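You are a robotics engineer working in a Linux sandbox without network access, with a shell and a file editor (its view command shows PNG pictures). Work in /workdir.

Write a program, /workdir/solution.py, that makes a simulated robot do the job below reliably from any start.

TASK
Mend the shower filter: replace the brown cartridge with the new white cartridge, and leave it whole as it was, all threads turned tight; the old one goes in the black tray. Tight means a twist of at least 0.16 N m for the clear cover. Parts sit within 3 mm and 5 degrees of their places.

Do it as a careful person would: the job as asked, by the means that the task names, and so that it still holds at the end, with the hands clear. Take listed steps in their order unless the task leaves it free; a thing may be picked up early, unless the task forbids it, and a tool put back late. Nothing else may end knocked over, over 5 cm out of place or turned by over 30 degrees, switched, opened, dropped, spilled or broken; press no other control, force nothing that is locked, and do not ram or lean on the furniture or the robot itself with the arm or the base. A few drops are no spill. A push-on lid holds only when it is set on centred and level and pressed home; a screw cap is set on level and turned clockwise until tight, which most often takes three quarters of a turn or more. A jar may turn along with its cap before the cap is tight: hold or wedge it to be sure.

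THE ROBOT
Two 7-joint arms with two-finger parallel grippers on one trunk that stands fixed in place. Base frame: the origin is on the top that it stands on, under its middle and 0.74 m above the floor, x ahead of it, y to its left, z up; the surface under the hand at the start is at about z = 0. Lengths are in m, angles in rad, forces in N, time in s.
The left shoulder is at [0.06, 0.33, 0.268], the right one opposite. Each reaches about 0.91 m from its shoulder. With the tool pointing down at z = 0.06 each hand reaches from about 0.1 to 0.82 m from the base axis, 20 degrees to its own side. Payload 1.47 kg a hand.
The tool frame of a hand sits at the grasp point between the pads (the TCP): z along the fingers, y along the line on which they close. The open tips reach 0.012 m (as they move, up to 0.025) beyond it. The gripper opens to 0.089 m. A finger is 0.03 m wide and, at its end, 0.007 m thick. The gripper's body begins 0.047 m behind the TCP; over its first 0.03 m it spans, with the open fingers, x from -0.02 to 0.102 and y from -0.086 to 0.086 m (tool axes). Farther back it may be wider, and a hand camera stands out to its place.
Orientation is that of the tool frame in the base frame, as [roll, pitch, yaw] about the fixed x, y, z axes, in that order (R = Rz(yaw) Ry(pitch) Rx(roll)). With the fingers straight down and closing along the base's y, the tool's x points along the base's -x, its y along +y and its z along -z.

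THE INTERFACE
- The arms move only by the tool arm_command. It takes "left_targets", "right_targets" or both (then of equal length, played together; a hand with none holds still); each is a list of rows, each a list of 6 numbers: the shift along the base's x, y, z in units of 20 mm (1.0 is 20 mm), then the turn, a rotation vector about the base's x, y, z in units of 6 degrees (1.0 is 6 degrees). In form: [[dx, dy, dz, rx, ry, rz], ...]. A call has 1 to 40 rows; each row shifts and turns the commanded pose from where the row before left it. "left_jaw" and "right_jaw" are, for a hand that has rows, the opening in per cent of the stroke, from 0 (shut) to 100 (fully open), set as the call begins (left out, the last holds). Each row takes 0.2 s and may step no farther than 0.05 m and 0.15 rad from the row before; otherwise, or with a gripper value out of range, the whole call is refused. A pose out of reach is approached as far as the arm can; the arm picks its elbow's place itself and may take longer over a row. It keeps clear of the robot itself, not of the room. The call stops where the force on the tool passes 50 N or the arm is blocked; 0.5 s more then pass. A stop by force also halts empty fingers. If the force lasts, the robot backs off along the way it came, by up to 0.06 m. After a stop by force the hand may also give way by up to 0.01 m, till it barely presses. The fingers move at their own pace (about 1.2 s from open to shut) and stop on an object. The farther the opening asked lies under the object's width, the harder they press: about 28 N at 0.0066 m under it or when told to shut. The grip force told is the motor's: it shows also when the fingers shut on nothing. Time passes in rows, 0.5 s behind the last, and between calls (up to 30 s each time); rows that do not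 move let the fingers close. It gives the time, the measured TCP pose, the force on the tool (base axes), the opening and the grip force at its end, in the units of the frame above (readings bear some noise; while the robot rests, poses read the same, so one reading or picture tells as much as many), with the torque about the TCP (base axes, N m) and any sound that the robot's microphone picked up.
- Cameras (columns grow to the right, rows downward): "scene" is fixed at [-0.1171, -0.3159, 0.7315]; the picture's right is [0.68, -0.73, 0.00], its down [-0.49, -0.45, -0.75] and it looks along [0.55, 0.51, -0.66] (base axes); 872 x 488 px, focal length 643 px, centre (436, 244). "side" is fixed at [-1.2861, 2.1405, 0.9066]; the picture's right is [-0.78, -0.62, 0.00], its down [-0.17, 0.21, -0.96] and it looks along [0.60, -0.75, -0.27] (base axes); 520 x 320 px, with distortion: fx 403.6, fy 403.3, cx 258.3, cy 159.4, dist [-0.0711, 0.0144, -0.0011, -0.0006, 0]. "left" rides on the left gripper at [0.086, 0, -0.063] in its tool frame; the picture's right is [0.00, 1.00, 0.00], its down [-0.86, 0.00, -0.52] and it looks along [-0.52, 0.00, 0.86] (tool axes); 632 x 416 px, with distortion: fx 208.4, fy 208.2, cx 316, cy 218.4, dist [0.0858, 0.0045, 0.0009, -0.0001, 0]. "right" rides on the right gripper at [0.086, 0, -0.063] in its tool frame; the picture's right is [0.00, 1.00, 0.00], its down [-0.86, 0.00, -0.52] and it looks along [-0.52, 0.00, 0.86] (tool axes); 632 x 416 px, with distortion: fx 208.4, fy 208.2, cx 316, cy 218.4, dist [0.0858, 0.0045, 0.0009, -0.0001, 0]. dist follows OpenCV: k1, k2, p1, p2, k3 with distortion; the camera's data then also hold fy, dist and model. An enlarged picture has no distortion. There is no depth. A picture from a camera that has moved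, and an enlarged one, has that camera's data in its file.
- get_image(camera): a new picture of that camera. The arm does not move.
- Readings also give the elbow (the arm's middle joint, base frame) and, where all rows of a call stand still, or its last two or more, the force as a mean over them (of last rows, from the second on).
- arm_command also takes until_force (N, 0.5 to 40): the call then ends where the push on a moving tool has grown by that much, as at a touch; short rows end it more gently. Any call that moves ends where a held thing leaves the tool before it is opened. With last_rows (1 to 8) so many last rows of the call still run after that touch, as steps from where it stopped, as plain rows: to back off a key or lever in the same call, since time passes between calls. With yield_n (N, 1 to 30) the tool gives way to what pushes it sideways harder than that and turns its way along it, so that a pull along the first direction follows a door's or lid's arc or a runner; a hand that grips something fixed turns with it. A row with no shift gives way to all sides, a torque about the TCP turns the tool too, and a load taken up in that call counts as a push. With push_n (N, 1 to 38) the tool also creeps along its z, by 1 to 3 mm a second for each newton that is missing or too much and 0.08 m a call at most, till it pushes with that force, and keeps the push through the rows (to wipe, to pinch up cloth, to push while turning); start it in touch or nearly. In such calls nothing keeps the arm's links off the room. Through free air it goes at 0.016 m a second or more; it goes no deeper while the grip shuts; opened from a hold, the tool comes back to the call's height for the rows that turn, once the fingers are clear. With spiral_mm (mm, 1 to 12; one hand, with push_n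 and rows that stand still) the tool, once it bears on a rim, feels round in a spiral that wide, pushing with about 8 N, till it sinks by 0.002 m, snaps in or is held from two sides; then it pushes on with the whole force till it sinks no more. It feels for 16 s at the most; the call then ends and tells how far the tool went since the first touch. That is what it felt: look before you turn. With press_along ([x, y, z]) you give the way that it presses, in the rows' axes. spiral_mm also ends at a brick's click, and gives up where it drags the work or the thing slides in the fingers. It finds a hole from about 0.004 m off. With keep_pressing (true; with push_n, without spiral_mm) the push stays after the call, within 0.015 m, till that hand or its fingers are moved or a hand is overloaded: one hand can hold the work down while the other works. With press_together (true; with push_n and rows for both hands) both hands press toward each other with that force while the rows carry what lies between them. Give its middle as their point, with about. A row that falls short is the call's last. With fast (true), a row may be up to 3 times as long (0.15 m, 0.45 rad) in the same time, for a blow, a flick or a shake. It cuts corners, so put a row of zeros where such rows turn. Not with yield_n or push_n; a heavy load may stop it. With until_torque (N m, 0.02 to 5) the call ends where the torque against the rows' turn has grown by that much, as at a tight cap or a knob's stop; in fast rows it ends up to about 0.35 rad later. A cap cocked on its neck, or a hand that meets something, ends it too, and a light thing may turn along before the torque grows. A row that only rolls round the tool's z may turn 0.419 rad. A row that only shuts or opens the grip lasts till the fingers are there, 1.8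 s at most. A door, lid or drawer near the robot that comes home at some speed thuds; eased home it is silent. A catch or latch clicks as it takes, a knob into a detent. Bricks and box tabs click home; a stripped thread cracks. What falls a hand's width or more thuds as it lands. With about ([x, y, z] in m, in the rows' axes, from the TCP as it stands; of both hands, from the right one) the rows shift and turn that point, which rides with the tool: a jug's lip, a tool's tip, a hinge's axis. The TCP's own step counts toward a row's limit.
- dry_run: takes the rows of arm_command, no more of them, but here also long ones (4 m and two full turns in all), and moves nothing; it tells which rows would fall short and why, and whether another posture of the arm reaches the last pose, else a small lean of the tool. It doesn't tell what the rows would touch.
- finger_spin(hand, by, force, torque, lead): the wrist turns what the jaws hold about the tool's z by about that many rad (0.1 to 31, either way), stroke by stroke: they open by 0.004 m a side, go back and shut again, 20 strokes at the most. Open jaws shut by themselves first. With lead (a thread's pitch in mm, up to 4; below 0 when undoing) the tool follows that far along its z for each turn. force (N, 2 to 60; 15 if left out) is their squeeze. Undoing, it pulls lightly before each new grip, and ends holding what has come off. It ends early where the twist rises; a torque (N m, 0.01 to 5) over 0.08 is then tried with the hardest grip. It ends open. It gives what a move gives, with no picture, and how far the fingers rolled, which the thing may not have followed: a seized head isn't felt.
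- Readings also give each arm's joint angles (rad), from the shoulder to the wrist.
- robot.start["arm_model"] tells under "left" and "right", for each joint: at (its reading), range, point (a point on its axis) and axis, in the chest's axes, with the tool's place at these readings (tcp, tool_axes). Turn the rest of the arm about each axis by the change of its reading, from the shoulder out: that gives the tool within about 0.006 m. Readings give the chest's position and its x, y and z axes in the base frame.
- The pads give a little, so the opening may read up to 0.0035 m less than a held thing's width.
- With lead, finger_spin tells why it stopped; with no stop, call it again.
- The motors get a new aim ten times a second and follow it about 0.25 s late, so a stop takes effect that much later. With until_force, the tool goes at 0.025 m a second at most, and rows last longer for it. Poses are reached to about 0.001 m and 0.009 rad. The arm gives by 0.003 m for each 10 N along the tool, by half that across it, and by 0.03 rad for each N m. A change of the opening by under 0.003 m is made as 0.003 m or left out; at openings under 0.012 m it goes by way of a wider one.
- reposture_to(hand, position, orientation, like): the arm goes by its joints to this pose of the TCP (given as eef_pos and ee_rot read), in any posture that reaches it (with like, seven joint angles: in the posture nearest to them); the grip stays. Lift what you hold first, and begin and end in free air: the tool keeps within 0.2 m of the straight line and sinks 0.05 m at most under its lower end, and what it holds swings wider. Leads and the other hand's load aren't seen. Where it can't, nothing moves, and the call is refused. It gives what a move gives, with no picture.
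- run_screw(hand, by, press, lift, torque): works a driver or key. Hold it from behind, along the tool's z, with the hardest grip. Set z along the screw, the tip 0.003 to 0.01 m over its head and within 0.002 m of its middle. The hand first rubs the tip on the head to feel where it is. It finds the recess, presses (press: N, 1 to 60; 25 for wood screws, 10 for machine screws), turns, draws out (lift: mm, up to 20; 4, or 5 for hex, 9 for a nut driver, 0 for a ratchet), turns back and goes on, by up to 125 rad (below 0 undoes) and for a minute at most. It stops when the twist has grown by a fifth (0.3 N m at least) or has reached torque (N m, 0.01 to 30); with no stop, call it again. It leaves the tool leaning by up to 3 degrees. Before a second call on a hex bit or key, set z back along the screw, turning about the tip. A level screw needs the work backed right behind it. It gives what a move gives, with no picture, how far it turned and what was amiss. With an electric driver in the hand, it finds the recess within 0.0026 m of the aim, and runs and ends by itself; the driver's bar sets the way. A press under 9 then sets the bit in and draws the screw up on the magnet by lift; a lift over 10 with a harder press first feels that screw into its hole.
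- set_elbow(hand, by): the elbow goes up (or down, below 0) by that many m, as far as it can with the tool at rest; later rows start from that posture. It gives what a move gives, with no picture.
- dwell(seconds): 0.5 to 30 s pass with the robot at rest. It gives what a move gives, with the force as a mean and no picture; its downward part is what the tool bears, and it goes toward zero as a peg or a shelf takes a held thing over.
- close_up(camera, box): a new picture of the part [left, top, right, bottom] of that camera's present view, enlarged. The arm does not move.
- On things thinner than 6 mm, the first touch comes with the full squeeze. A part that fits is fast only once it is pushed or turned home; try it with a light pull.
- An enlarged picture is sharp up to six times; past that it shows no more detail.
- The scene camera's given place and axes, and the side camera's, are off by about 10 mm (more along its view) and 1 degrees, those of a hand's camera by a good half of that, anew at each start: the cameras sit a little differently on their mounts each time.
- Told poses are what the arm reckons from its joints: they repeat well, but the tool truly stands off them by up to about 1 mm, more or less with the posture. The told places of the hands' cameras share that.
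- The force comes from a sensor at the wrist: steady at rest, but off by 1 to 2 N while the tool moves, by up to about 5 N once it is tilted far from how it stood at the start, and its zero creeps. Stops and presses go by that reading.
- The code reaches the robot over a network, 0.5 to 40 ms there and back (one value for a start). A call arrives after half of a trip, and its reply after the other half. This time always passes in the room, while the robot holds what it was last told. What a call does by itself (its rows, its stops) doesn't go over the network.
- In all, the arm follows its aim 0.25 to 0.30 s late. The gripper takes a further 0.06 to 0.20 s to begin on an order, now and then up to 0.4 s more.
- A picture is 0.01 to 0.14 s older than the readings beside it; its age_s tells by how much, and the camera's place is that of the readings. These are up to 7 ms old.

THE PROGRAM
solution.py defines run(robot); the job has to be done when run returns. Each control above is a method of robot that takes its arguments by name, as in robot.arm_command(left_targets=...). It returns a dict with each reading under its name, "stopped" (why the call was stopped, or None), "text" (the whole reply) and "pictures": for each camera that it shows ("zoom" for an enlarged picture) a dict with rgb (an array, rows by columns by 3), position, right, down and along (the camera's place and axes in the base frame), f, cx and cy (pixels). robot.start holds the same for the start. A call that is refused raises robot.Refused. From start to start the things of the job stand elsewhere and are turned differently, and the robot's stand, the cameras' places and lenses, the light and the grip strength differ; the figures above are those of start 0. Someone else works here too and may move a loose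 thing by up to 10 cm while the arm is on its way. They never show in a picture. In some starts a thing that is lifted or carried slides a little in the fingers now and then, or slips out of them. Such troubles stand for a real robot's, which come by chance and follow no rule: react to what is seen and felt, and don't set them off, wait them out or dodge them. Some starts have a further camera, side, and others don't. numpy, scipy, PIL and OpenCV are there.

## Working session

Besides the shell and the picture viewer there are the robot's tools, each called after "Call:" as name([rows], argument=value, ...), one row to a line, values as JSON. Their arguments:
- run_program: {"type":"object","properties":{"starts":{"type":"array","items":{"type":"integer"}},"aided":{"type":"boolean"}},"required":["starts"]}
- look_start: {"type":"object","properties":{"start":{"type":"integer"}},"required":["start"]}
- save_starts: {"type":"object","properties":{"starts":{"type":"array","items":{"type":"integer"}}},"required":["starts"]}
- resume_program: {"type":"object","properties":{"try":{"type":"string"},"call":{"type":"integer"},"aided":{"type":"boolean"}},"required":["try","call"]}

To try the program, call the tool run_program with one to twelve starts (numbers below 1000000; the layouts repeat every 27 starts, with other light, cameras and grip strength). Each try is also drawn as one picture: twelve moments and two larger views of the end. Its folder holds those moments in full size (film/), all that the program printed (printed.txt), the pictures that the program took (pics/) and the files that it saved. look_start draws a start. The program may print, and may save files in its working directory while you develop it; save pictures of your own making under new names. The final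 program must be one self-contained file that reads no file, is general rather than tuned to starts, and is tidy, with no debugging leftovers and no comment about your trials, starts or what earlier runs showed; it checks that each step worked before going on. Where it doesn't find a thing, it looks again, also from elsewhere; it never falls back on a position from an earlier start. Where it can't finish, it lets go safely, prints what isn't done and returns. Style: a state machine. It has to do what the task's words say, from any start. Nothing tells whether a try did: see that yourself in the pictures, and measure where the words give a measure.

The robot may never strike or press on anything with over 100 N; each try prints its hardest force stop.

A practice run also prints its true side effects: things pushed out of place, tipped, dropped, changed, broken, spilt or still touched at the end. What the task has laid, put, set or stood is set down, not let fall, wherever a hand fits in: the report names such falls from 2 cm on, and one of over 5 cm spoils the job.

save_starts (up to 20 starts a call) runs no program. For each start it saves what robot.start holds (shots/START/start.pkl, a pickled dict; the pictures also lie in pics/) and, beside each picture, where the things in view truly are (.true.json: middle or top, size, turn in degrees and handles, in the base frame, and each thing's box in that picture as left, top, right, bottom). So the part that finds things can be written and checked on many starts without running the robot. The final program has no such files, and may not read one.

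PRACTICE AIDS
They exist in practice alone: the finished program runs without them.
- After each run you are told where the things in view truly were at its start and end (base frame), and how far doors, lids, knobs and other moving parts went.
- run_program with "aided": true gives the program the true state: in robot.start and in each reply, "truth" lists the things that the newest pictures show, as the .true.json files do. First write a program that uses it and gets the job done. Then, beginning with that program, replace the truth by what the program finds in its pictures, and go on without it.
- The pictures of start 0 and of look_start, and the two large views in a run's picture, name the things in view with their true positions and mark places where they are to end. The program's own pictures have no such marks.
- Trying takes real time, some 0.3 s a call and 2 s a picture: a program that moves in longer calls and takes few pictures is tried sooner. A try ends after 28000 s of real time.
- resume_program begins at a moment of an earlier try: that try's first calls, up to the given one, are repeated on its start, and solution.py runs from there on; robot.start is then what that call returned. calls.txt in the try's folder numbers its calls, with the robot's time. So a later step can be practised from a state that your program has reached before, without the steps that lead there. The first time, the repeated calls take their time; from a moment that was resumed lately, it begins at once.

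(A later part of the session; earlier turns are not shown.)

```bash
cd /workdir; cat dev/src/p3.py | head -420
```

```text
# --------------------------------------------------------------------- job

ORDER = (NEW, SIEVE, SEAL, COVER)
PUSH_FITS = {NEW: 22, SEAL: 8}  # the push that the grip gives them; the finger tips do the rest
HOLDS = {SEAL: (0.066, 0.040), OLD: (0.054, 0.049)}  # height and width of what the helper grips
HEADINGS = np.arange(-180, 180, 10) * DEG
CRUISE = 0.15             # height at which fingers and loads pass over all parts
REACH = 0.65              # how far from under its shoulder a hand works from above
LOOKOUT = 0.36            # height at which the hands pass over the leaflet
LOOKOUTS = [(0.27, 0.2, 0), (0.45, 0.2, 180), (0.36, 0.3, -90), (0.36, 0.12, -135),
            (0.52, 0.3, -120), (0.22, 0.3, -45)]  # x, y and heading of the left hand
PLACING_LEANS = -76 * DEG, 52 * DEG  # at which the hand can stand a part on the table
LAYING_LEANS = -70 * DEG, 42 * DEG   # and at which it can lay one down
COVER_OPENING = 0.08
THREAD = 3 * 2 * np.pi    # turn of the cover from free to seated
THREAD_RISE = 0.009
THREAD_DRAG = 0.13        # the most that the thread's friction adds to the twist under a firm push
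TIGHT, AIMED_TWIST = 0.16, 0.21
FIRM_PUSH, LIGHT_PUSH = 36, 10  # the table's friction under these holds the body still


class State(Enum):
    SURVEY = auto()
    DECIDE = auto()
    CALIBRATE = auto()
    LOOSEN = auto()
    UNSCREW = auto()
    PULL = auto()
    PICK = auto()
    PARK = auto()
    DISCARD = auto()
    FIT = auto()
    PRESS = auto()
    SCREW = auto()
    TIGHTEN = auto()
    CHECK = auto()
    RECOVER = auto()
    SEARCH = auto()
    FINISH = auto()
    DONE = auto()


def grip_poses(thing, heading, lean=0.0, like=None):
    """Tool poses over a part, with the part lifted, and at the part; it may be gripped like another kind."""
    part, axes, axis = PARTS[like or thing.kind], hand_axes(heading, lean), thing.axes[:, 2]
    athwart = axes[:, 2] - (axes[:, 2] @ axis) * axis
    tips = thing.foot + axis * min(part.grip_at + 0.015 * norm(athwart), part.height - 0.006) + 0.004 * athwart
    tcp = tips - axes[:, 2] * tip_reach(part.grip_width)
    return [(tcp + Z * rise, axes) for rise in (max(CRUISE - tips[2], 0.04), CRUISE - thing.bottom, 0)]


def righting_lean(axis):
    """The lean of the hand that turns an axis, given in tool axes, upward."""
    return np.arctan2(-axis[0], -axis[2])


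def can_right(lean):
    """Whether a part that needs this lean can be set down so nearly upright that it stands."""
    return abs(lean - np.clip(lean, *PLACING_LEANS)) < 15 * DEG


def place_poses(load, spot, heading, lying=False):
    """Tool poses that hold a load beside a spot, over it and on it: upright, or else lying."""
    lean = righting_lean(load.axes[:, 2])
    upright = can_right(lean) and not lying
    flat = min(wrap(lean - np.pi / 2), wrap(lean + np.pi / 2), key=lambda flat: abs(flat - np.mean(LAYING_LEANS)))
    axes = hand_axes(heading, np.clip(lean, *PLACING_LEANS) if upright else np.clip(flat, *LAYING_LEANS))
    held, over = load.moved(0, axes), at_height(spot, CRUISE)
    base = at_height(held.foot if upright else held.middle, held.bottom)
    return [(point - base, axes) for point in (over + 0.025 * turn(Z, heading) @ X, over, spot)]


def hold_poses(foot, kind, heading, dip):
    """The helper's way in from the side to what it grips while a part is pulled."""
    height, width = HOLDS[kind]
    axes = hand_axes(heading, dip - np.pi / 2)
    tcp = at_height(foot, height) + axes[:, 2] * (0.008 - tip_reach(width))
    aside = tcp - 0.05 * axes[:, 2]
    return [(aside + 0.1 * Z - 0.04 * axes[:, 2], axes), (aside, axes), (tcp, axes)]


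def turn_from_seat(cover):
    """How far a cover is undone, going by its height."""
    return THREAD * min((cover.foot[2] - PARTS[COVER].seat) / THREAD_RISE, 1)


class Job:
    """The state machine; each state is the method of its name and returns the next state."""

    def __init__(self, robot):
        readings = dict(robot.start)
        self.arms = [Arm(robot, side, readings) for side in ("left", "right")]
        self.arm, self.worker = self.arms[0], None
        self.scene = Scene(self.arms)
        self.things, self.stack = self.scene.things, self.scene.stack
        self.planner = Planner(self.arms, self.things)
        self.part = None     # the part in work
        self.lost = None     # the thing to search for
        self.seated = True   # whether the top part of the stack is known to be home
        self.afresh = False  # whether the part in work is to be put down and taken anew
        self.twist = 0.0     # with which the cover was tightened
        self.discarded = self.checked = False
        self.setbacks = Counter()

    def run(self):
        state = State.SURVEY
        while state is not State.DONE:
            try:
                state = getattr(self, state.name.lower())()
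            except (Stuck, self.arm.robot.Refused) as trouble:
                print(f"{state.name.lower()}: {trouble}")
                state = self.set_back(state, trouble)
        print(self.report())

    def set_back(self, state, trouble):
        if state is State.FINISH:
            return State.DONE
        self.setbacks[state, self.part] += 1
        count = self.setbacks[state, self.part]
        if isinstance(trouble, Lost):
            self.lost, self.afresh = trouble.thing.kind, False
            self.things[self.lost] = trouble.thing
        elif isinstance(trouble, NoWay):
            self.worker = self.helper if self.worker and count % 2 == 0 else self.worker
            self.afresh |= state is State.DISCARD
        elif state in (State.PICK, State.PULL) and count == 3 and not self.arm.load:
            self.lost, self.afresh = self.part, False
            self.unmount(self.part)
        elif state in (State.FIT, State.SCREW) or state is State.PRESS and self.part != NEW:
            self.afresh = count % 2 == 0
        return State.RECOVER if count <= (1 if state in (State.SURVEY, State.SEARCH) else 5) else State.FINISH

    def report(self):
        if self.checked:
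            return f"Done: the cartridge is replaced and the cover tightened with at least {self.twist:.2f} N m."
        left = [f"the {name} is not fitted" for name in ORDER if name not in self.stack or NEW not in self.stack]
        left += [] if self.scrapped() else [f"the {OLD} is not in the {SCRAP}"]
        left += [] if self.twist >= TIGHT else [f"the {COVER} is not tightened"]
        return "Not done: " + "; ".join(left or ["the result is not confirmed"]) + "."

    def scrapped(self):
        return OLD in self.things and OLD not in self.stack and self.things[SCRAP].covers(self.things[OLD].middle)

    def astray(self, name):
        """Whether a loose part has to be moved before the work goes on."""
        thing = self.things[name]
        if name == OLD:  # one that has fallen into its tray is still set down there properly
            return not self.scrapped() or not self.discarded and self.setbacks[State.PICK, OLD] < 2
        gap = self.things[BODY].distance(at_height(thing.middle, 0.02)) - PARTS[name].radius
        return thing.fallen or gap < 0.012 or self.things[SCRAP].covers(thing.middle)

    # States.

    def survey(self):
        """Find the things from above and share out the work between the hands."""
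        for arm in self.arms:
            arm.rise(max(LOOKOUT - arm.tcp[2], 0.0))
        views = []
        for x, y, heading in LOOKOUTS:
            for arm in self.arms:
                with suppress(NoWay):
                    self.look_from(arm, np.array([x, y * arm.outward, LOOKOUT]), heading * DEG * arm.outward)
                views.append(self.scene.look(arm))
            missing = self.scene.discover(views) if len(views) > 2 else BODY
            if not missing:
                self.arm = self.worker = min(self.arms, key=lambda arm: norm(self.things[NEW].foot - arm.shoulder))
                self.stand_by(self.helper)
                return State.DECIDE
        raise Stuck(f"the {missing} is nowhere to be seen")

    def decide(self):
        """Choose the next step, its part and its hand from where the parts are."""
        if self.lost:
            return State.SEARCH
        wanted = ORDER[min(len(self.stack), 3)]
        if self.arm.load:
            self.part = self.arm.load.kind
            if self.part == OLD:
                return State.DISCARD if self.reaches(self.arm, SCRAP) and not self.afresh else State.PARK
            ready = self.part == wanted and self.scrapped() and self.arm is self.worker and not self.afresh
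            return State.FIT if ready else State.PARK
        strays = [name for name in (*ORDER, OLD) if name not in self.stack and self.astray(name)]
        if strays:
            self.part, state = strays[0], State.PICK
        elif OLD in self.stack or self.afresh and not self.seated:
            self.part = self.stack[-1]
            state = {COVER: State.LOOSEN if self.seated else State.UNSCREW, SIEVE: State.PICK}.get(self.part, State.PULL)
        elif not self.seated:
            self.part = self.stack[-1]
            state = State.SCREW if self.part == COVER else State.PRESS
        else:
            self.part = wanted
            state = State.PICK if wanted not in self.stack else State.TIGHTEN if self.twist < TIGHT else State.CHECK
        self.use(self.hand_for(self.part))
        return state if self.arm.calibrated else State.CALIBRATE

    def calibrate(self):
        """Find how the camera sits on the hand by viewing the filter from three sides."""
        arm, sightings = self.arm, []
        inward, turns = bearing(arm.shoulder - self.things[BODY].foot), np.linspace(-0.6, 0.6, 5)
        for side in np.array([2.0, 0, -2.0]) * np.copysign(1, wrap(arm.heading - inward)):
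            options = [[(at_height(self.things[BODY].foot, 0.17), hand_axes(inward + side + by))] for by in turns]
            with suppress(NoWay):
                self.planner.travel(arm, self.planner.plans(arm, options, rolls=1, bias=5 * np.abs(turns), gap=0.015))
                sightings.append(self.scene.locate(arm, BODY))
        if len(sightings) < 2:
            raise NoWay("the hand cannot get round the filter")
        self.scene.calibrate(arm, sightings)
        return State.DECIDE

    def loosen(self):
        """Break the cover loose while pressing the filter onto the table."""
        arm = self.arm
        zero = self.clamp_cover(self.sweep()[0])
        for step in range(12):
            arm.spin(5 * DEG, 0.045, push_n=FIRM_PUSH, keep_pressing=True)
            if step >= 3 and zero - arm.twist < 0.15:
                arm.ease()
                return State.UNSCREW
        arm.ease()
        arm.spin(-60 * DEG, 0.1)
        raise Stuck("the filter turns along with its cover")

    def unscrew(self):
        """Turn the cover until it lifts off without the filter's weight."""
        arm, (low, high) = self.arm, self.sweep()
        if not self.seated:
            self.take_cover(low)
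        undone = turn_from_seat(self.things[COVER])
        while undone < 2 * THREAD:
            zero = self.regrip(low, undone)
            arm.spin(high - low, push_n=LIGHT_PUSH)
            arm.ease()
            undone += high - low
            if undone > THREAD + 1.0:
                standing = arm.tcp
                arm.rise(0.008, pace=0.004)
                arm.rest(3)
                if zero - arm.push < 2.5:
                    self.scene.shift(BODY, at_height(standing - self.things[BODY].foot, 0))
                    self.things[COVER].foot = at_height(arm.tcp, PARTS[COVER].seat + THREAD_RISE + 0.008)
                    self.lift(COVER)
                    return State.DECIDE
                arm.feel(standing - 0.004 * Z, 3.0, pace=0.002)
        raise Stuck("the cover does not come off")

    def pull(self):
        """Pull the top part out of its push fit while the helper holds what is under it."""
        arm, helper, name = self.arm, self.helper, self.part
        for _ in range(3):
            planned = self.things[BODY].foot
            heading, dip, lean = self.team_up(name)
            if norm(self.scene.locate(arm, name).group[0].foot - planned) < 0.012:
                break
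            self.stand_by(helper)
        else:
            raise Stuck("the filter does not stay in one place")
        helper.jaw(HOLDS[name][1] + 0.022)
        for tcp, axes in hold_poses(self.things[BODY].foot, name, heading, dip)[1:]:
            if not helper.feel(tcp, 6.0, axes):
                raise Stuck("the helper meets something on its way")
        helper.grip(HOLDS[name][1], BODY)
        sighting = self.scene.sight(arm, self.scene.group(name))
        if sighting.fit > CLEAR:
            self.scene.note(sighting.group)
        self.grasp(name, heading, lean)
        self.lift(name)
        self.withdraw(helper)
        return State.DECIDE

    def pick(self):
        """Take up a loose part, with the fingers as nearly along its axis as there is room for."""
        name, thing = self.part, self.things[self.part]
        either_end = thing.fallen and name in (OLD, NEW)  # by its stem like the old one, or else by its drum
        like = (OLD, NEW)[self.setbacks[State.PICK, name] % 2] if either_end else name
        leans = (0, -10, 10) if name in (SIEVE, SEAL) else (0, -10, 10, -20, 20, -35)
        leans = range(-55, 30, 5) if thing.tilt > 0.1 else leans
        turns = (0, np.pi) if np.sin(thing.tilt) > 0.1 else HEADINGS

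        def ways():
            along = bearing(self.things[name].axes[:, 2]) if len(turns) == 2 else 0
            return [(along + by, lean * DEG, like) for by, lean in product(turns, leans)]

        slants = np.array([righting_lean(thing.axes[:, 2] @ hand_axes(*way[:2])) for way in ways()])
        index = self.approach(name, lambda: [grip_poses(self.things[name], *way) for way in ways()],
                              PARTS[like].grip_width + 0.022, bias=8 * (np.abs(slants) + ~can_right(slants)),
                              rolls=48 if len(turns) == 2 else 12)
        self.afresh |= thing.fallen and name != OLD
        self.grasp(name, *ways()[index])
        self.lift(name)
        return State.DECIDE

    def park(self):
        """Put the held part on a free spot near the filter."""
        for _ in range(3):
            plans, spots = self.parking()
            plan = self.planner.travel(self.arm, plans)
            self.scene.review(self.arm)
            if self.room_at(spots[plan.option]) > -0.01:
                self.set_down(spots[plan.option])
                return State.DECIDE
        raise Stuck(f"there is no room for the {self.part}")

    def discard(self):
        """Put the old cartridge in the black tray."""
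        ways = list(product(HEADINGS, (False, True)))
        self.approach(SCRAP, lambda: [place_poses(self.arm.load, self.things[SCRAP].foot + Z * TRAY_FLOOR, *way)
                                      for way in ways], bias=[20 * lying for _, lying in ways])
        self.set_down(self.things[SCRAP].foot + Z * TRAY_FLOOR)
        self.discarded = True
        return State.DECIDE

    def fit(self):
        """Lower the held part onto the filter until it is engaged."""
        arm, name, part = self.arm, self.part, PARTS[self.part]

        def poses(height, heading):
            return place_poses(arm.load, at_height(self.scene.carrier(name).axis_at(part.mouth), height), heading)

        heading = HEADINGS[self.approach(BODY, lambda: [poses(part.seat, h) for h in HEADINGS])]
        self.scene.inspect(arm)
        arm.settle(*poses(part.mouth + 0.008, heading)[-1], within=0.0005)
        home = poses(part.seat, heading)[-1][0]
        engaged = {COVER: part.seat + THREAD_RISE + 0.002, SEAL: part.mouth + 0.002}.get(name, part.mouth - 0.003)
        arm.feel(home, 3.0, pace=0.002)
        if arm.carried().foot[2] > engaged:
            arm.rest(4, push_n=LIGHT_PUSH, spiral_mm=4, press_along=[0, 0, -1])
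            arm.ease()
        if arm.carried().foot[2] < engaged:
            arm.bear(home[2], PUSH_FITS.get(name, 4))
            arm.ease()
            self.scene.inspect(arm)
        height = arm.carried().foot[2]
        if height > engaged:
            raise Stuck(f"the {name} does not go on")
        self.release()
        self.scene.mount(name, {SIEVE: part.seat, COVER: part.seat + THREAD_RISE}.get(name, height))
        self.seated = False
        return State.DECIDE

    def press(self):
        """Press the top part home with the finger tips and check its height."""
        name = self.part
        self.approach(name, lambda: [grip_poses(self.things[name], h) for h in HEADINGS],
                      bias=np.abs(wrap(HEADINGS - self.arm.heading - self.setbacks[State.PRESS, name] * np.pi / 2)))
        self.touch_top(name, firmly=name in PUSH_FITS)
        return State.DECIDE

    def screw(self):
        """Turn the cover down until the twist rises at the end of its thread."""
        arm, (low, high) = self.arm, self.sweep()
        self.take_cover(high)
        undone = turn_from_seat(self.things[COVER])
        for _ in range(25):
            stopped = not arm.spin(low - high, push_n=LIGHT_PUSH, until_torque=0.07)
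            arm.ease()
            undone -= (high - low) / 2 - wrap(arm.heading - (low + high) / 2)
            if undone < (1.0 if stopped else -THREAD / 2):
                break
            self.regrip(high, undone)
        self.let_cover_go()
        self.touch_top(COVER)
        return State.DECIDE

    def tighten(self):
        """Turn the seated cover until the wrist has twice felt the aimed twist."""
        arm, (low, high) = self.arm, self.sweep()
        zero = self.clamp_cover(min(high, (low + high) / 2 + 0.7))
        place, twists = arm.tcp, [0.0, 0.0]
        while len(twists) < 22 and twists[-2] < AIMED_TWIST:
            step = np.r_[at_height(place - arm.tcp, 0), -0.07 * Z] / 2
            arm.rows([step, step, np.zeros(6)], push_n=FIRM_PUSH, keep_pressing=True)
            twists = sorted([*twists, arm.twist - zero - THREAD_DRAG])
        arm.ease()
        self.let_cover_go()
        self.twist, self.seated = twists[-2], twists[-2] > 0
        if self.twist < TIGHT:
            raise Stuck("the cover does not get tight")
        return State.DECIDE

    def check(self):
        """See that the old cartridge is in its tray and the filter stands closed."""
        for name in (OLD, BODY):
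            self.use(self.worker if name == BODY else self.hand_for(name))
            self.view_from_above(name)
        self.checked = self.scrapped()
        return State.FINISH if self.checked else State.DECIDE

    def recover(self):
        """Get both hands free and up after a setback."""
        self.back_off(self.arm)
        if not self.worker:
            return State.SURVEY
        self.withdraw(self.planner.other(self.arm))
        return State.DECIDE

    def search(self):
        """Look for a lost thing from its last place, and then from farther and farther round it."""
        name, last = self.lost, self.things[self.lost]
        places = [(last.middle, self.arm.heading + by) for by in (0, 2)]
        places += [(spot, 2.0 * i) for i, spot in enumerate(sorted(grid(WORKPLACE[0], (0.22, 0.44), 0.21),
                                                                   key=lambda spot: norm(spot - last.middle)))]
        rounds = []
        for spot, heading in places:
            for by in (0, 2.1, 4.2):  # what one view shows is checked from two more sides
                with suppress(NoWay):
                    self.use(self.arm if norm((spot - self.arm.shoulder)[:2]) < REACH else self.planner.other(self.arm))
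                    self.look_from(self.arm, at_height(spot, 0.22), heading + by, or_higher=(0.07, 0.14))
                    self.arm.spread(self.arm.opening if self.arm.load else STROKE)
                    rounds.append(self.scene.seek(self.arm, name))
                    if by == 0 and not rounds[-1]:
                        break
                    spot = rounds[-1][0].thing.middle if by == 0 else spot
            if self.scene.conclude(rounds, needed=1 if self.setbacks[State.SEARCH, self.part] else 2):
                self.lost, self.seated = None, self.seated and name not in self.stack
                return State.DECIDE
        raise Stuck(f"the {name} is nowhere to be seen")
```

```bash
cd /workdir; sed -n 420,700p dev/src/p3.py
```

```text
    def finish(self):
        """Put down what is held and take the hands away."""
        self.back_off(self.arm)
        with suppress(Stuck):
            self.withdraw(self.planner.other(self.arm))
            if self.arm.load:
                self.park()
        if self.arm.load:
            self.arm.feel(at_height(self.arm.tcp, 0))
            self.release()
        self.stand_by(self.arm)
        return State.DONE

    # Choices.

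    @property
    def helper(self):
        return self.planner.other(self.worker)

    def reaches(self, arm, *names):
        return all(norm((self.things[name].foot - arm.shoulder)[:2]) < REACH for name in names)

    def hand_for(self, name):
        if name in self.stack:
            return self.worker
        if name == OLD and self.reaches(self.helper, OLD, SCRAP) and not self.reaches(self.worker, SCRAP):
            return self.helper
        return self.worker if self.reaches(self.worker, name) else self.helper

    def sweep(self):
        """The widest range of headings through which the worker can turn on the cover."""
        cover = Thing(COVER, at_height(self.things[BODY].foot, 0.02))
        headings = bearing(self.arm.shoulder - cover.foot) + np.linspace(-2.7, 2.7, 37)
        plans = self.planner.plans(self.arm, [grip_poses(cover, h)[::2] for h in headings], rolls=1,
                                   opening=COVER_OPENING, touching=self.scene.names(BODY), gap=0.012)
        clear = np.unique([plan.option for plan in plans])
        run = max(np.split(clear, np.flatnonzero(np.diff(clear) > 1) + 1), key=len)
        if len(run) < 8:
            raise NoWay("there is no room to turn the cover")
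        return headings[run[0]], headings[run[-1]]

    def team_plans(self, name):
        """Ways, best first, in which the helper holds the filter and the worker grips a part on it."""
        home, touching, teams = self.things[BODY].foot, self.scene.names(BODY), []
        sides = np.array(list(product(range(-180, 180, 5), (12, 17, 22)))) * DEG
        leans = np.array([0, 6, 11, 16]) * DEG
        over_tray = bearing(self.things[SCRAP].foot - home)
        worker, helper = self.worker.unloaded(), self.helper.unloaded()
        holds = self.planner.plans(helper, [hold_poses(home, name, *side) for side in sides], rolls=48,
                                   bias=[abs(wrap(heading - over_tray)) + 5 * dip for heading, dip in sides],
                                   other_q=np.zeros(7), opening=HOLDS[name][1] + 0.022, touching=touching)
        for hold in takewhile(lambda _: len(teams) < 40, holds):
            options = [grip_poses(self.things[name], sides[hold.option][0], lean) for lean in leans]
            grips = self.planner.plans(worker, options, bias=10 * leans, other_q=hold.postures[[0, 2, 2]],
                                       opening=PARTS[name].grip_width + 0.022, touching=touching)
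            teams += [(sides[hold.option], hold, leans[grip.option], grip) for grip in grips[:1]]
        if not teams:
            raise NoWay("the hands cannot both get at the filter")
        return sorted(teams, key=lambda team: team[1].cost + team[3].cost)

    def room_at(self, spot):
        """By how much a spot has more room than a part and the hand that takes it need."""
        wanted = {LEAFLET: 0.06, SCRAP: 0.04, SPARES: 0.04, SIEVE: 0.055, SEAL: 0.055, BODY: 0.06}
        room = []
        for name, thing in self.things.items():
            gap = thing.distance(at_height(spot, max(thing.middle[2], 0.01)))
            if name in TRAYS:
                gap = (np.abs((spot - thing.foot) @ thing.axes)[:2] - TRAYS[name][:2]).max()
                gap = abs(gap + TRAY_WALL / 2) if name == SPARES else gap
            room.append(gap - wanted.get(name, 0.085))
        return min(room)

    def parking(self):
        """Plans to stand the load on free spots that leave the helper's way open, and their spots."""
        arm, other, home = self.arm, self.planner.other(self.arm), self.things[BODY].foot
        hull = cv2.convexHull(np.float32(self.planner.landmarks()[:, :2] * 1000))
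        spots = [home + (x, y, 0) for x, y in product(np.arange(-0.3, 0.31, 0.02), repeat=2)]
        spots = [at_height(s, self.scene.floor(s)) for s in spots
                 if cv2.pointPolygonTest(hull, tuple(s[:2] * 1000), True) > 10 and self.room_at(s) > 0]
        taker = other if self.part == OLD else self.worker
        spots = [s for s in spots if norm((s - taker.shoulder)[:2]) < REACH - 0.03]
        cost = np.array([20 * norm(s - home) - 60 * min(self.room_at(s), 0.02) - 40 * min(norm(s), 0.22) for s in spots])
        for name in set(HOLDS) & set(self.stack):
            middles, radii, _ = self.helper.unloaded().balls(self.team_plans(name)[0][1].postures, STROKE)
            cost += [15 * ((Thing(self.part, s).distance(middles) - radii).min() < 0.03) for s in spots]
        options = [(cost[i], spots[i], h) for i in np.argsort(cost)[:60] for h in HEADINGS[::3]]
        if not options:
            raise NoWay(f"there is no room for the {self.part}")
        cost, spots, _ = zip(*options)
        context = {"touching": [self.part], "opening": max(arm.opening, PARTS[self.part].grip_width) + 0.022}
        for lying in (False, True):
            poses, bias = [place_poses(arm.load, spot, heading, lying) for _, spot, heading in options], np.array(cost)
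            placed = [arm.load.moved(*run[-1]) for run in poses]
            if placed[0].fallen:  # it should lie so that it can be taken at a slant and stood up
                grips = [grip_poses(thing, bearing(thing.axes[:, 2]), -45 * DEG) for thing in placed]
                bias[[plan.option for plan in self.planner.plans(arm.unloaded(), grips, gap=0.015, **context)]] -= 10
            plans = self.planner.plans(arm, poses, bias=bias, **context)
            if plans:
                break
        return plans, spots

    # Moves that the states share.

    def use(self, arm):
        if arm is not self.arm:
            self.stand_by(self.arm)
            self.arm = arm

    def look_from(self, arm, tcp, heading, or_higher=()):
        ways = list(product(np.linspace(-0.9, 0.9, 7), (0, *or_higher)))
        options = [[(tcp + Z * rise, hand_axes(heading + by))] for by, rise in ways]
        self.planner.travel(arm, self.planner.plans(arm, options, bias=np.abs(ways) @ (5, 40), gap=0.015))

    def view_from_above(self, name):
        self.look_from(self.arm, at_height(self.things[name].middle, CRUISE + 0.025), self.arm.heading, (0.1, 0.2))
        self.scene.locate(self.arm, name)

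    def team_up(self, name):
        """Bring both hands near a mounted part; tell their heading, the helper's dip and the worker's lean."""
        teams = self.team_plans(name)
        for (heading, dip), hold, lean, grip in teams[7 * self.setbacks[State.PULL, name] % len(teams)::4]:
            with suppress(NoWay):
                self.planner.travel(self.worker, [grip])
                self.planner.travel(self.helper, [hold])
                return heading, dip, lean
        raise NoWay("the hands cannot both get at the filter")

    def stand_by(self, arm):
        tcp = at_height(arm.shoulder + (0.27, 0.15 * arm.outward, 0), LOOKOUT + 0.02)
        if norm(arm.tcp - tcp) > 0.01:
            self.look_from(arm, tcp, -arm.outward * np.pi / 2)

    def back_off(self, arm):
        """Let go of what is not carried, and rise over all parts."""
        arm.ease()
        if not arm.load and arm.read("finger_force") > 5:
            arm.jaw(arm.opening + 0.018)
        lowest = arm.carried().bottom if arm.load else arm.tcp[2] - 0.025
        if lowest < CRUISE - 0.005:
            arm.rise(CRUISE - lowest, pace=0.01)

    def withdraw(self, arm):
        """Let go of the filter, if the hand is at it, and leave the way it came."""
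        if arm.tcp[2] < CRUISE:
            arm.jaw(max(arm.opening, 0.07))
            arm.glide(arm.tcp - 0.05 * arm.axes[:, 2], pace=0.01)
            arm.glide(arm.tcp + 0.1 * Z - 0.04 * arm.axes[:, 2])
        self.stand_by(arm)

    def approach(self, name, options, opening=None, **choice):
        """Go over a thing by one of the options and see it there; tell which option it was."""
        arm = self.arm
        for _ in range(4):
            planned, touching = self.things[name].middle, self.scene.names(name)
            plans = (self.planner.plans(arm, options(), opening=opening, touching=touching, **choice)
                     or self.planner.plans(arm, options(), opening=opening, touching=[*touching, *TURNED], **choice))
            plan = self.planner.travel(arm, plans)
            arm.spread(opening or arm.opening)
            self.scene.locate(arm, name)
            if norm(self.things[name].middle - planned) < 0.012:
                return plan.option
        raise Stuck(f"the {name} does not stay in one place")

    def grasp(self, name, heading, lean=0.0, like=None, deeper=0.0):
        """Close the hand on a part; tell the twist on the wrist just before."""
        arm, width = self.arm, PARTS[like or name].grip_width
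        over, _, (tcp, axes) = grip_poses(self.things[name], heading, lean, like)
        arm.spread(width + 0.022)
        arm.settle(*over)
        if not arm.feel(tcp - deeper * Z, axes=axes):
            raise Stuck(f"the fingers meet something over the {name}")
        zero = arm.twist
        arm.grip(width, name)
        return zero

    def unmount(self, name):
        if name in self.stack:
            self.stack.remove(name)
            self.seated = True

    def lift(self, name):
        """Raise the gripped part over all others, also if it slides down in the fingers."""
        arm = self.arm
        arm.take(self.things.pop(name))
        if name in self.stack:
            self.unmount(name)
            arm.rise(PARTS[name].mouth + 0.005 - arm.carried().foot[2], pace=0.004)
        arm.rise(CRUISE - arm.carried().bottom, pace=0.015)
        self.scene.inspect(arm)
        self.back_off(arm)

    def release(self):
        arm, thing = self.arm, self.arm.carried()
        self.things[thing.kind], arm.load = thing, None
        arm.jaw(max(arm.opening, PARTS[thing.kind].grip_width) + 0.014)
        arm.rise(CRUISE + 0.025 - arm.tcp[2], pace=0.015)

    def set_down(self, spot):
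        arm, name = self.arm, self.part
        self.scene.inspect(arm)
        _, over, (tcp, axes) = place_poses(arm.load, spot, arm.heading, lying=arm.carried().tilt > 1)
        arm.settle(*over)
        if not arm.feel(tcp + 0.012 * Z):
            raise Stuck(f"the {name} meets something on its way down")
        if arm.feel(tcp - 0.012 * Z, 3.0, pace=0.002):
            raise Stuck(f"nothing bears the {name}")
        self.release()
        self.afresh = False
        if not self.things[name].fallen:
            self.things[name] = Thing(name, spot)
        self.view_from_above(name)

    def touch_top(self, name, firmly=False):
        """Press on the top part of the stack, astride the stem, and feel whether it is down on its seat."""
        arm, part, thing = self.arm, PARTS[name], self.things[name]
        top = part.seat + (DRUM if name == NEW else part.height) + tip_reach(0.018)
        arm.jaw(0.018)
        arm.settle(at_height(thing.foot + thing.axes[:, 2] * part.height, CRUISE + 0.025), hand_axes(arm.heading), 0.001)
        arm.feel(at_height(arm.tcp, top - 0.006), pace=0.003)
        if firmly:
            arm.bear(top - 0.006, FIRM_PUSH)
            arm.ease()
            arm.rise(0.004)
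            arm.feel(at_height(arm.tcp, top - 0.006), pace=0.002)
        proud = arm.tcp[2] - top
        arm.rise(CRUISE + 0.025 - arm.tcp[2])
        if proud < -0.004:
            self.unmount(name)
            raise Lost(thing, "is not on the filter")
        self.seated = proud < 0.002
        self.things[name] = Thing(name, thing.axis_at(part.seat + (0 if self.seated else proud)), thing.axes)
        if not self.seated:
            raise Stuck(f"the {name} stands {proud * 1000:.0f} mm over its seat")

    def take_cover(self, heading, deeper=0.0):
        self.approach(COVER, lambda: [grip_poses(self.things[COVER], heading)], COVER_OPENING)
        return self.grasp(COVER, heading, deeper=deeper)

    def clamp_cover(self, heading):
        """Take the cover deep in the hand and press on it; tell the twist on the free wrist."""
        zero = self.take_cover(heading, deeper=0.015)
        self.arm.bear(self.arm.tcp[2] - 0.02, FIRM_PUSH - 8)
        self.arm.rest(3, push_n=FIRM_PUSH, keep_pressing=True)
        return zero

    def regrip(self, heading, undone):
        """Swing the open hand back round the partly undone cover; tell the force on the free hand."""
        arm = self.arm
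        inward = bearing(arm.shoulder - arm.tcp)
        cover = Thing(COVER, at_height(arm.tcp, PARTS[COVER].seat + THREAD_RISE * np.clip(undone / THREAD, 0, 1)))
        arm.jaw(0.076)
        arm.glide(*grip_poses(cover, arm.heading)[-1], pace=0.01)
        arm.spin(wrap(heading - inward) - wrap(arm.heading - inward))
        arm.settle(*grip_poses(cover, heading)[-1])
        zero = arm.push
        arm.grip(PARTS[COVER].grip_width, COVER)
        return zero

    def let_cover_go(self):
        self.scene.shift(BODY, at_height(self.arm.tcp - self.things[COVER].foot, 0))
        self.arm.jaw(0.076)
        self.arm.rise(CRUISE + 0.025 - self.arm.tcp[2])


def run(robot):
    Job(robot).run()
```

Call:
run_program(starts=[2709,2718,2710,2703,2705,2706,2741,2742,2743,2744], aided=true)

```text
start 2709: the program ran to its end; ended at 750 s after 497 calls; force stops 0; side effects: none; picture: runs/040_start2709/film.png
truly, at the start (base frame, m): shower filter body middle [0.202, 0.124, 0.024], turned -124.0 degrees; white cartridge middle [0.292, 0.332, 0.054], turned -94.0 degrees; steel sieve middle [0.202, 0.123, 0.087], turned -124.0 degrees; red seal middle [0.202, 0.123, 0.097], turned -124.0 degrees; clear cover middle [0.202, 0.123, 0.078], turned -124.0 degrees; brown cartridge middle [0.202, 0.123, 0.061], turned -124.0 degrees; black tray top [0.301, -0.06, 0.005], turned -109.0 degrees; shower filter leaflet middle [0.57, 0.201, 0.133], turned -88.0 degrees; spares tray middle [0.324, 0.375, 0.008], turned -94.0 degrees; black tray middle [0.301, -0.06, 0.011], turned -109.0 degrees; toy boat middle [0.25, 0.7, 0.018], turned -20.0 degrees
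truly, at the end (base frame, m): shower filter body middle [0.208, 0.115, 0.024], turned 98.0 degrees; white cartridge middle [0.208, 0.115, 0.061], turned 26.0 degrees; steel sieve middle [0.208, 0.115, 0.087], turned 139.0 degrees; red seal middle [0.208, 0.116, 0.097], turned -129.0 degrees; clear cover middle [0.208, 0.115, 0.078], turned -174.0 degrees; brown cartridge middle [0.302, -0.063, 0.054], turned 69.0 degrees; black tray top [0.301, -0.06, 0.005], turned -109.0 degrees; spares tray middle [0.324, 0.375, 0.008], turned -94.0 degrees; toy boat middle [0.25, 0.7, 0.018], turned -20.0 degrees
pick: the left hand has no proper grip on the seal
tighten: the cover does not get tight
Done: the cartridge is replaced and the cover tightened with at least 0.20 N m.
SUMMARY calls 497 pictures 96 setbacks {('PICK', 'seal'): 1, ('TIGHTEN', 'cover'): 1} cpu 56

start 2718: the program ran to its end; ended at 667 s after 449 calls; force stops 0; side effects: none; picture: runs/040_start2718/film.png
truly, at the start (base frame, m): shower filter body middle [0.288, 0.112, 0.024], turned -66.0 degrees; white cartridge middle [0.302, 0.333, 0.054], turned -91.0 degrees; steel sieve middle [0.288, 0.112, 0.087], turned -66.0 degrees; red seal middle [0.288, 0.112, 0.097], turned -66.0 degrees; clear cover middle [0.288, 0.112, 0.078], turned -66.0 degrees; brown cartridge middle [0.288, 0.112, 0.061], turned -66.0 degrees; black tray top [0.331, -0.066, 0.005], turned -72.0 degrees; shower filter leaflet middle [0.576, 0.057, 0.133], turned -91.0 degrees; spares tray middle [0.332, 0.378, 0.008], turned -91.0 degrees; black tray middle [0.331, -0.066, 0.011], turned -72.0 degrees
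truly, at the end (base frame, m): shower filter body middle [0.289, 0.108, 0.024], turned -117.0 degrees; white cartridge middle [0.288, 0.108, 0.061], turned 125.0 degrees; steel sieve middle [0.288, 0.107, 0.087], turned -141.0 degrees; red seal middle [0.288, 0.107, 0.097], turned 150.0 degrees; clear cover middle [0.289, 0.108, 0.078], turned -28.0 degrees; brown cartridge middle [0.331, -0.067, 0.054], turned -125.0 degrees; black tray top [0.331, -0.066, 0.005], turned -72.0 degrees; spares tray middle [0.332, 0.378, 0.008], turned -91.0 degrees; toy boat middle [0.25, 0.7, 0.018], turned -20.0 degrees
Done: the cartridge is replaced and the cover tightened with at least 0.19 N m.
SUMMARY calls 449 pictures 85 setbacks {} cpu 54

start 2710: the program ran to its end; ended at 784 s after 545 calls; force stops 0; side effects: none; picture: runs/040_start2710/film.png
truly, at the start (base frame, m): shower filter body middle [0.523, 0.03, 0.024], turned 107.0 degrees; white cartridge middle [0.467, -0.136, 0.054], turned 84.0 degrees; steel sieve middle [0.523, 0.03, 0.087], turned 107.0 degrees; clear cover middle [0.523, 0.03, 0.078], turned 107.0 degrees; brown cartridge middle [0.523, 0.03, 0.061], turned 107.0 degrees; black tray top [0.508, 0.252, 0.005], turned 65.0 degrees; spares tray middle [0.432, -0.177, 0.008], turned 84.0 degrees; shower filter leaflet middle [0.185, 0.022, 0.133], turned 89.0 degrees; black tray middle [0.508, 0.252, 0.011], turned 65.0 degrees; toy boat middle [0.5, -0.5, 0.018], turned 160.0 degrees
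truly, at the end (base frame, m): shower filter body middle [0.532, 0.038, 0.024], turned 77.0 degrees; white cartridge middle [0.533, 0.039, 0.061], turned 30.0 degrees; steel sieve middle [0.533, 0.038, 0.087], turned 61.0 degrees; red seal middle [0.533, 0.038, 0.097], turned 121.0 degrees; clear cover middle [0.532, 0.038, 0.078], turned 76.0 degrees; brown cartridge middle [0.506, 0.251, 0.054], turned -109.0 degrees; black tray top [0.508, 0.252, 0.005], turned 65.0 degrees; toy boat middle [0.5, -0.5, 0.018], turned 160.0 degrees; folding card middle [0.163, -0.74, 0.132], turned 90.0 degrees
pick: the fingers meet something over the cover
Done: the cartridge is replaced and the cover tightened with at least 0.20 N m.
SUMMARY calls 545 pictures 109 setbacks {('PICK', 'cover'): 1} cpu 61

start 2703: the program ran to its end; ended at 645 s after 406 calls; force stops 0; side effects: none; picture: runs/040_start2703/film.png
truly, at the start (base frame, m): shower filter body middle [0.223, 0.12, 0.024], turned -95.0 degrees; white cartridge middle [0.234, 0.265, 0.054], turned -94.0 degrees; steel sieve middle [0.223, 0.12, 0.087], turned -95.0 degrees; red seal middle [0.223, 0.12, 0.097], turned -95.0 degrees; clear cover middle [0.223, 0.12, 0.078], turned -95.0 degrees; brown cartridge middle [0.223, 0.12, 0.061], turned -95.0 degrees; black tray top [0.257, -0.085, 0.005], turned -95.0 degrees; shower filter leaflet middle [0.552, 0.143, 0.133], turned -101.0 degrees; black tray middle [0.257, -0.085, 0.011], turned -95.0 degrees; spares tray middle [0.267, 0.309, 0.008], turned -94.0 degrees
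truly, at the end (base frame, m): shower filter body middle [0.228, 0.107, 0.024], turned -95.0 degrees; white cartridge middle [0.227, 0.106, 0.061], turned -160.0 degrees; steel sieve middle [0.228, 0.106, 0.087], turned -117.0 degrees; red seal middle [0.227, 0.106, 0.097], turned 60.0 degrees; clear cover middle [0.228, 0.107, 0.078], turned 22.0 degrees; brown cartridge middle [0.261, -0.087, 0.054], turned 102.0 degrees; black tray top [0.257, -0.085, 0.005], turned -95.0 degrees; spares tray middle [0.267, 0.309, 0.008], turned -94.0 degrees; toy boat middle [0.2, 0.65, 0.018], turned -20.0 degrees
Done: the cartridge is replaced and the cover tightened with at least 0.23 N m.
SUMMARY calls 406 pictures 86 setbacks {} cpu 53

start 2705: the program ran to its end; ended at 695 s after 467 calls; force stops 0; side effects: none; picture: runs/040_start2705/film.png
truly, at the start (base frame, m): shower filter body middle [0.2, 0.045, 0.024], turned -119.0 degrees; white cartridge middle [0.29, 0.189, 0.054], turned -84.0 degrees; steel sieve middle [0.2, 0.045, 0.087], turned -119.0 degrees; clear cover middle [0.2, 0.045, 0.078], turned -119.0 degrees; brown cartridge middle [0.2, 0.045, 0.061], turned -119.0 degrees; black tray top [0.305, -0.107, 0.005], turned -89.0 degrees; spares tray middle [0.315, 0.237, 0.008], turned -84.0 degrees; black tray middle [0.305, -0.107, 0.011], turned -89.0 degrees; shower filter leaflet middle [0.595, 0.005, 0.133], turned -83.0 degrees
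truly, at the end (base frame, m): shower filter body middle [0.206, 0.045, 0.024], turned -158.0 degrees; white cartridge middle [0.206, 0.044, 0.061], turned 146.0 degrees; steel sieve middle [0.206, 0.044, 0.087], turned -170.0 degrees; red seal middle [0.205, 0.045, 0.097], turned -40.0 degrees; clear cover middle [0.206, 0.045, 0.078], turned -169.0 degrees; brown cartridge middle [0.306, -0.108, 0.054], turned 82.0 degrees; black tray top [0.305, -0.107, 0.005], turned -89.0 degrees; toy boat middle [0.25, 0.6, 0.018], turned -20.0 degrees; spares tray middle [0.315, 0.237, 0.008], turned -84.0 degrees
pick: the left hand has no proper grip on the sieve
tighten: the cover does not get tight
Done: the cartridge is replaced and the cover tightened with at least 0.22 N m.
SUMMARY calls 467 pictures 90 setbacks {('PICK', 'sieve'): 1, ('TIGHTEN', 'cover'): 1} cpu 52

start 2706: the program ran to its end; ended at 636 s after 415 calls; force stops 0; side effects: none; picture: runs/040_start2706/film.png
truly, at the start (base frame, m): shower filter body middle [0.31, 0.095, 0.024], turned -74.0 degrees; white cartridge middle [0.243, 0.267, 0.054], turned -86.0 degrees; steel sieve middle [0.31, 0.095, 0.087], turned -74.0 degrees; red seal middle [0.31, 0.095, 0.097], turned -74.0 degrees; clear cover middle [0.31, 0.095, 0.078], turned -74.0 degrees; brown cartridge middle [0.31, 0.095, 0.061], turned -74.0 degrees; black tray top [0.26, -0.075, 0.005], turned -62.0 degrees; spares tray middle [0.27, 0.314, 0.008], turned -86.0 degrees; shower filter leaflet middle [0.538, 0.122, 0.133], turned -85.0 degrees; black tray middle [0.26, -0.075, 0.011], turned -62.0 degrees
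truly, at the end (base frame, m): shower filter body middle [0.31, 0.089, 0.024], turned -42.0 degrees; white cartridge middle [0.31, 0.089, 0.061], turned -122.0 degrees; steel sieve middle [0.31, 0.089, 0.087], turned -41.0 degrees; red seal middle [0.31, 0.089, 0.097], turned 150.0 degrees; clear cover middle [0.31, 0.089, 0.078], turned 59.0 degrees; brown cartridge middle [0.258, -0.072, 0.054], turned 154.0 degrees; black tray top [0.26, -0.075, 0.005], turned -62.0 degrees; spares tray middle [0.27, 0.314, 0.008], turned -86.0 degrees; toy boat middle [0.2, 0.65, 0.018], turned -20.0 degrees
Done: the cartridge is replaced and the cover tightened with at least 0.23 N m.
SUMMARY calls 415 pictures 85 setbacks {} cpu 55

start 2741: the program ran to its end; ended at 637 s after 420 calls; force stops 0; side effects: none; picture: runs/040_start2741/film.png
truly, at the start (base frame, m): shower filter body middle [0.255, 0.062, 0.024], turned -133.0 degrees; white cartridge middle [0.297, 0.216, 0.054], turned -82.0 degrees; steel sieve middle [0.255, 0.062, 0.087], turned -133.0 degrees; red seal middle [0.255, 0.062, 0.097], turned -133.0 degrees; clear cover middle [0.255, 0.062, 0.078], turned -133.0 degrees; brown cartridge middle [0.255, 0.062, 0.061], turned -133.0 degrees; black tray top [0.259, -0.103, 0.005], turned -84.0 degrees; black tray middle [0.259, -0.103, 0.011], turned -84.0 degrees; spares tray middle [0.32, 0.265, 0.008], turned -82.0 degrees; shower filter leaflet middle [0.586, 0.109, 0.133], turned -83.0 degrees
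truly, at the end (base frame, m): shower filter body middle [0.267, 0.051, 0.024], turned -62.0 degrees; white cartridge middle [0.267, 0.051, 0.061], turned -126.0 degrees; steel sieve middle [0.268, 0.051, 0.087], turned -101.0 degrees; red seal middle [0.268, 0.051, 0.097], turned 81.0 degrees; clear cover middle [0.267, 0.051, 0.078], turned -13.0 degrees; brown cartridge middle [0.259, -0.103, 0.054], turned 97.0 degrees; black tray top [0.259, -0.103, 0.005], turned -84.0 degrees; toy boat middle [0.25, 0.6, 0.018], turned -20.0 degrees; spares tray middle [0.32, 0.265, 0.008], turned -82.0 degrees
Done: the cartridge is replaced and the cover tightened with at least 0.25 N m.
SUMMARY calls 420 pictures 84 setbacks {} cpu 51

start 2742: the program ran to its end; ended at 710 s after 476 calls; force stops 0; side effects: none; picture: runs/040_start2742/film.png
truly, at the start (base frame, m): shower filter body middle [0.222, 0.146, 0.024], turned -88.0 degrees; white cartridge middle [0.299, 0.306, 0.054], turned -83.0 degrees; steel sieve middle [0.222, 0.146, 0.087], turned -88.0 degrees; clear cover middle [0.222, 0.146, 0.078], turned -88.0 degrees; brown cartridge middle [0.222, 0.146, 0.061], turned -88.0 degrees; black tray top [0.234, -0.048, 0.005], turned -117.0 degrees; shower filter leaflet middle [0.577, 0.069, 0.133], turned -91.0 degrees; spares tray middle [0.323, 0.355, 0.008], turned -83.0 degrees; toy boat middle [0.25, 0.7, 0.018], turned -20.0 degrees; black tray middle [0.234, -0.048, 0.011], turned -117.0 degrees
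truly, at the end (base frame, m): shower filter body middle [0.223, 0.14, 0.024], turned 138.0 degrees; white cartridge middle [0.224, 0.14, 0.061], turned 61.0 degrees; steel sieve middle [0.223, 0.14, 0.087], turned 168.0 degrees; red seal middle [0.224, 0.141, 0.097], turned -30.0 degrees; clear cover middle [0.223, 0.14, 0.078], turned -113.0 degrees; brown cartridge middle [0.235, -0.05, 0.054], turned 109.0 degrees; black tray top [0.234, -0.048, 0.005], turned -117.0 degrees; spares tray middle [0.323, 0.355, 0.008], turned -83.0 degrees; toy boat middle [0.25, 0.7, 0.018], turned -20.0 degrees
tighten: the cover does not get tight
Done: the cartridge is replaced and the cover tightened with at least 0.20 N m.
SUMMARY calls 476 pictures 86 setbacks {('TIGHTEN', 'cover'): 1} cpu 52

start 2743: the program ran to its end; ended at 738 s after 505 calls; force stops 0; side effects: none; picture: runs/040_start2743/film.png
truly, at the start (base frame, m): shower filter body middle [0.202, 0.121, 0.024], turned -53.0 degrees; white cartridge middle [0.28, 0.287, 0.054], turned -98.0 degrees; steel sieve middle [0.202, 0.121, 0.087], turned -53.0 degrees; red seal middle [0.202, 0.121, 0.097], turned -53.0 degrees; clear cover middle [0.202, 0.121, 0.078], turned -53.0 degrees; brown cartridge middle [0.202, 0.121, 0.061], turned -53.0 degrees; black tray top [0.332, -0.076, 0.005], turned -79.0 degrees; black tray middle [0.332, -0.076, 0.011], turned -79.0 degrees; shower filter leaflet middle [0.591, 0.237, 0.133], turned -95.0 degrees; spares tray middle [0.316, 0.327, 0.008], turned -98.0 degrees; toy boat middle [0.25, 0.7, 0.018], turned -20.0 degrees
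truly, at the end (base frame, m): shower filter body middle [0.207, 0.113, 0.024], turned -102.0 degrees; white cartridge middle [0.207, 0.113, 0.061], turned 109.0 degrees; steel sieve middle [0.206, 0.113, 0.087], turned -123.0 degrees; red seal middle [0.206, 0.113, 0.097], turned 57.0 degrees; clear cover middle [0.207, 0.113, 0.078], turned -92.0 degrees; brown cartridge middle [0.333, -0.078, 0.054], turned 150.0 degrees; black tray top [0.332, -0.076, 0.005], turned -79.0 degrees; spares tray middle [0.316, 0.327, 0.008], turned -98.0 degrees; toy boat middle [0.25, 0.7, 0.018], turned -20.0 degrees
park: the cover slipped from the fingers
pick: the left hand has no proper grip on the sieve
tighten: the cover does not get tight
Done: the cartridge is replaced and the cover tightened with at least 0.22 N m.
SUMMARY calls 505 pictures 130 setbacks {('PARK', 'cover'): 1, ('PICK', 'sieve'): 1, ('TIGHTEN', 'cover'): 1} cpu 85

start 2744: the program ran to its end; ended at 686 s after 449 calls; force stops 0; side effects: none; picture: runs/040_start2744/film.png
truly, at the start (base frame, m): shower filter body middle [0.392, 0.152, 0.024], turned -93.0 degrees; white cartridge middle [0.288, 0.283, 0.054], turned -92.0 degrees; steel sieve middle [0.392, 0.152, 0.087], turned -93.0 degrees; red seal middle [0.392, 0.152, 0.097], turned -93.0 degrees; clear cover middle [0.392, 0.152, 0.078], turned -93.0 degrees; brown cartridge middle [0.392, 0.152, 0.061], turned -93.0 degrees; black tray top [0.303, -0.057, 0.005], turned -78.0 degrees; shower filter leaflet middle [0.584, 0.151, 0.133], turned -80.0 degrees; spares tray middle [0.319, 0.327, 0.008], turned -92.0 degrees; black tray middle [0.303, -0.057, 0.011], turned -78.0 degrees; toy boat middle [0.25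, 0.7, 0.018], turned -20.0 degrees
truly, at the end (base frame, m): shower filter body middle [0.4, 0.155, 0.024], turned -110.0 degrees; white cartridge middle [0.399, 0.155, 0.061], turned 180.0 degrees; steel sieve middle [0.399, 0.155, 0.087], turned -79.0 degrees; red seal middle [0.399, 0.154, 0.097], turned 125.0 degrees; clear cover middle [0.4, 0.155, 0.078], turned -27.0 degrees; brown cartridge middle [0.308, -0.057, 0.054], turned 158.0 degrees; black tray top [0.303, -0.057, 0.005], turned -78.0 degrees; spares tray middle [0.319, 0.327, 0.008], turned -92.0 degrees; toy boat middle [0.25, 0.7, 0.018], turned -20.0 degrees
Done: the cartridge is replaced and the cover tightened with at least 0.22 N m.
SUMMARY calls 449 pictures 85 setbacks {} cpu 53
```

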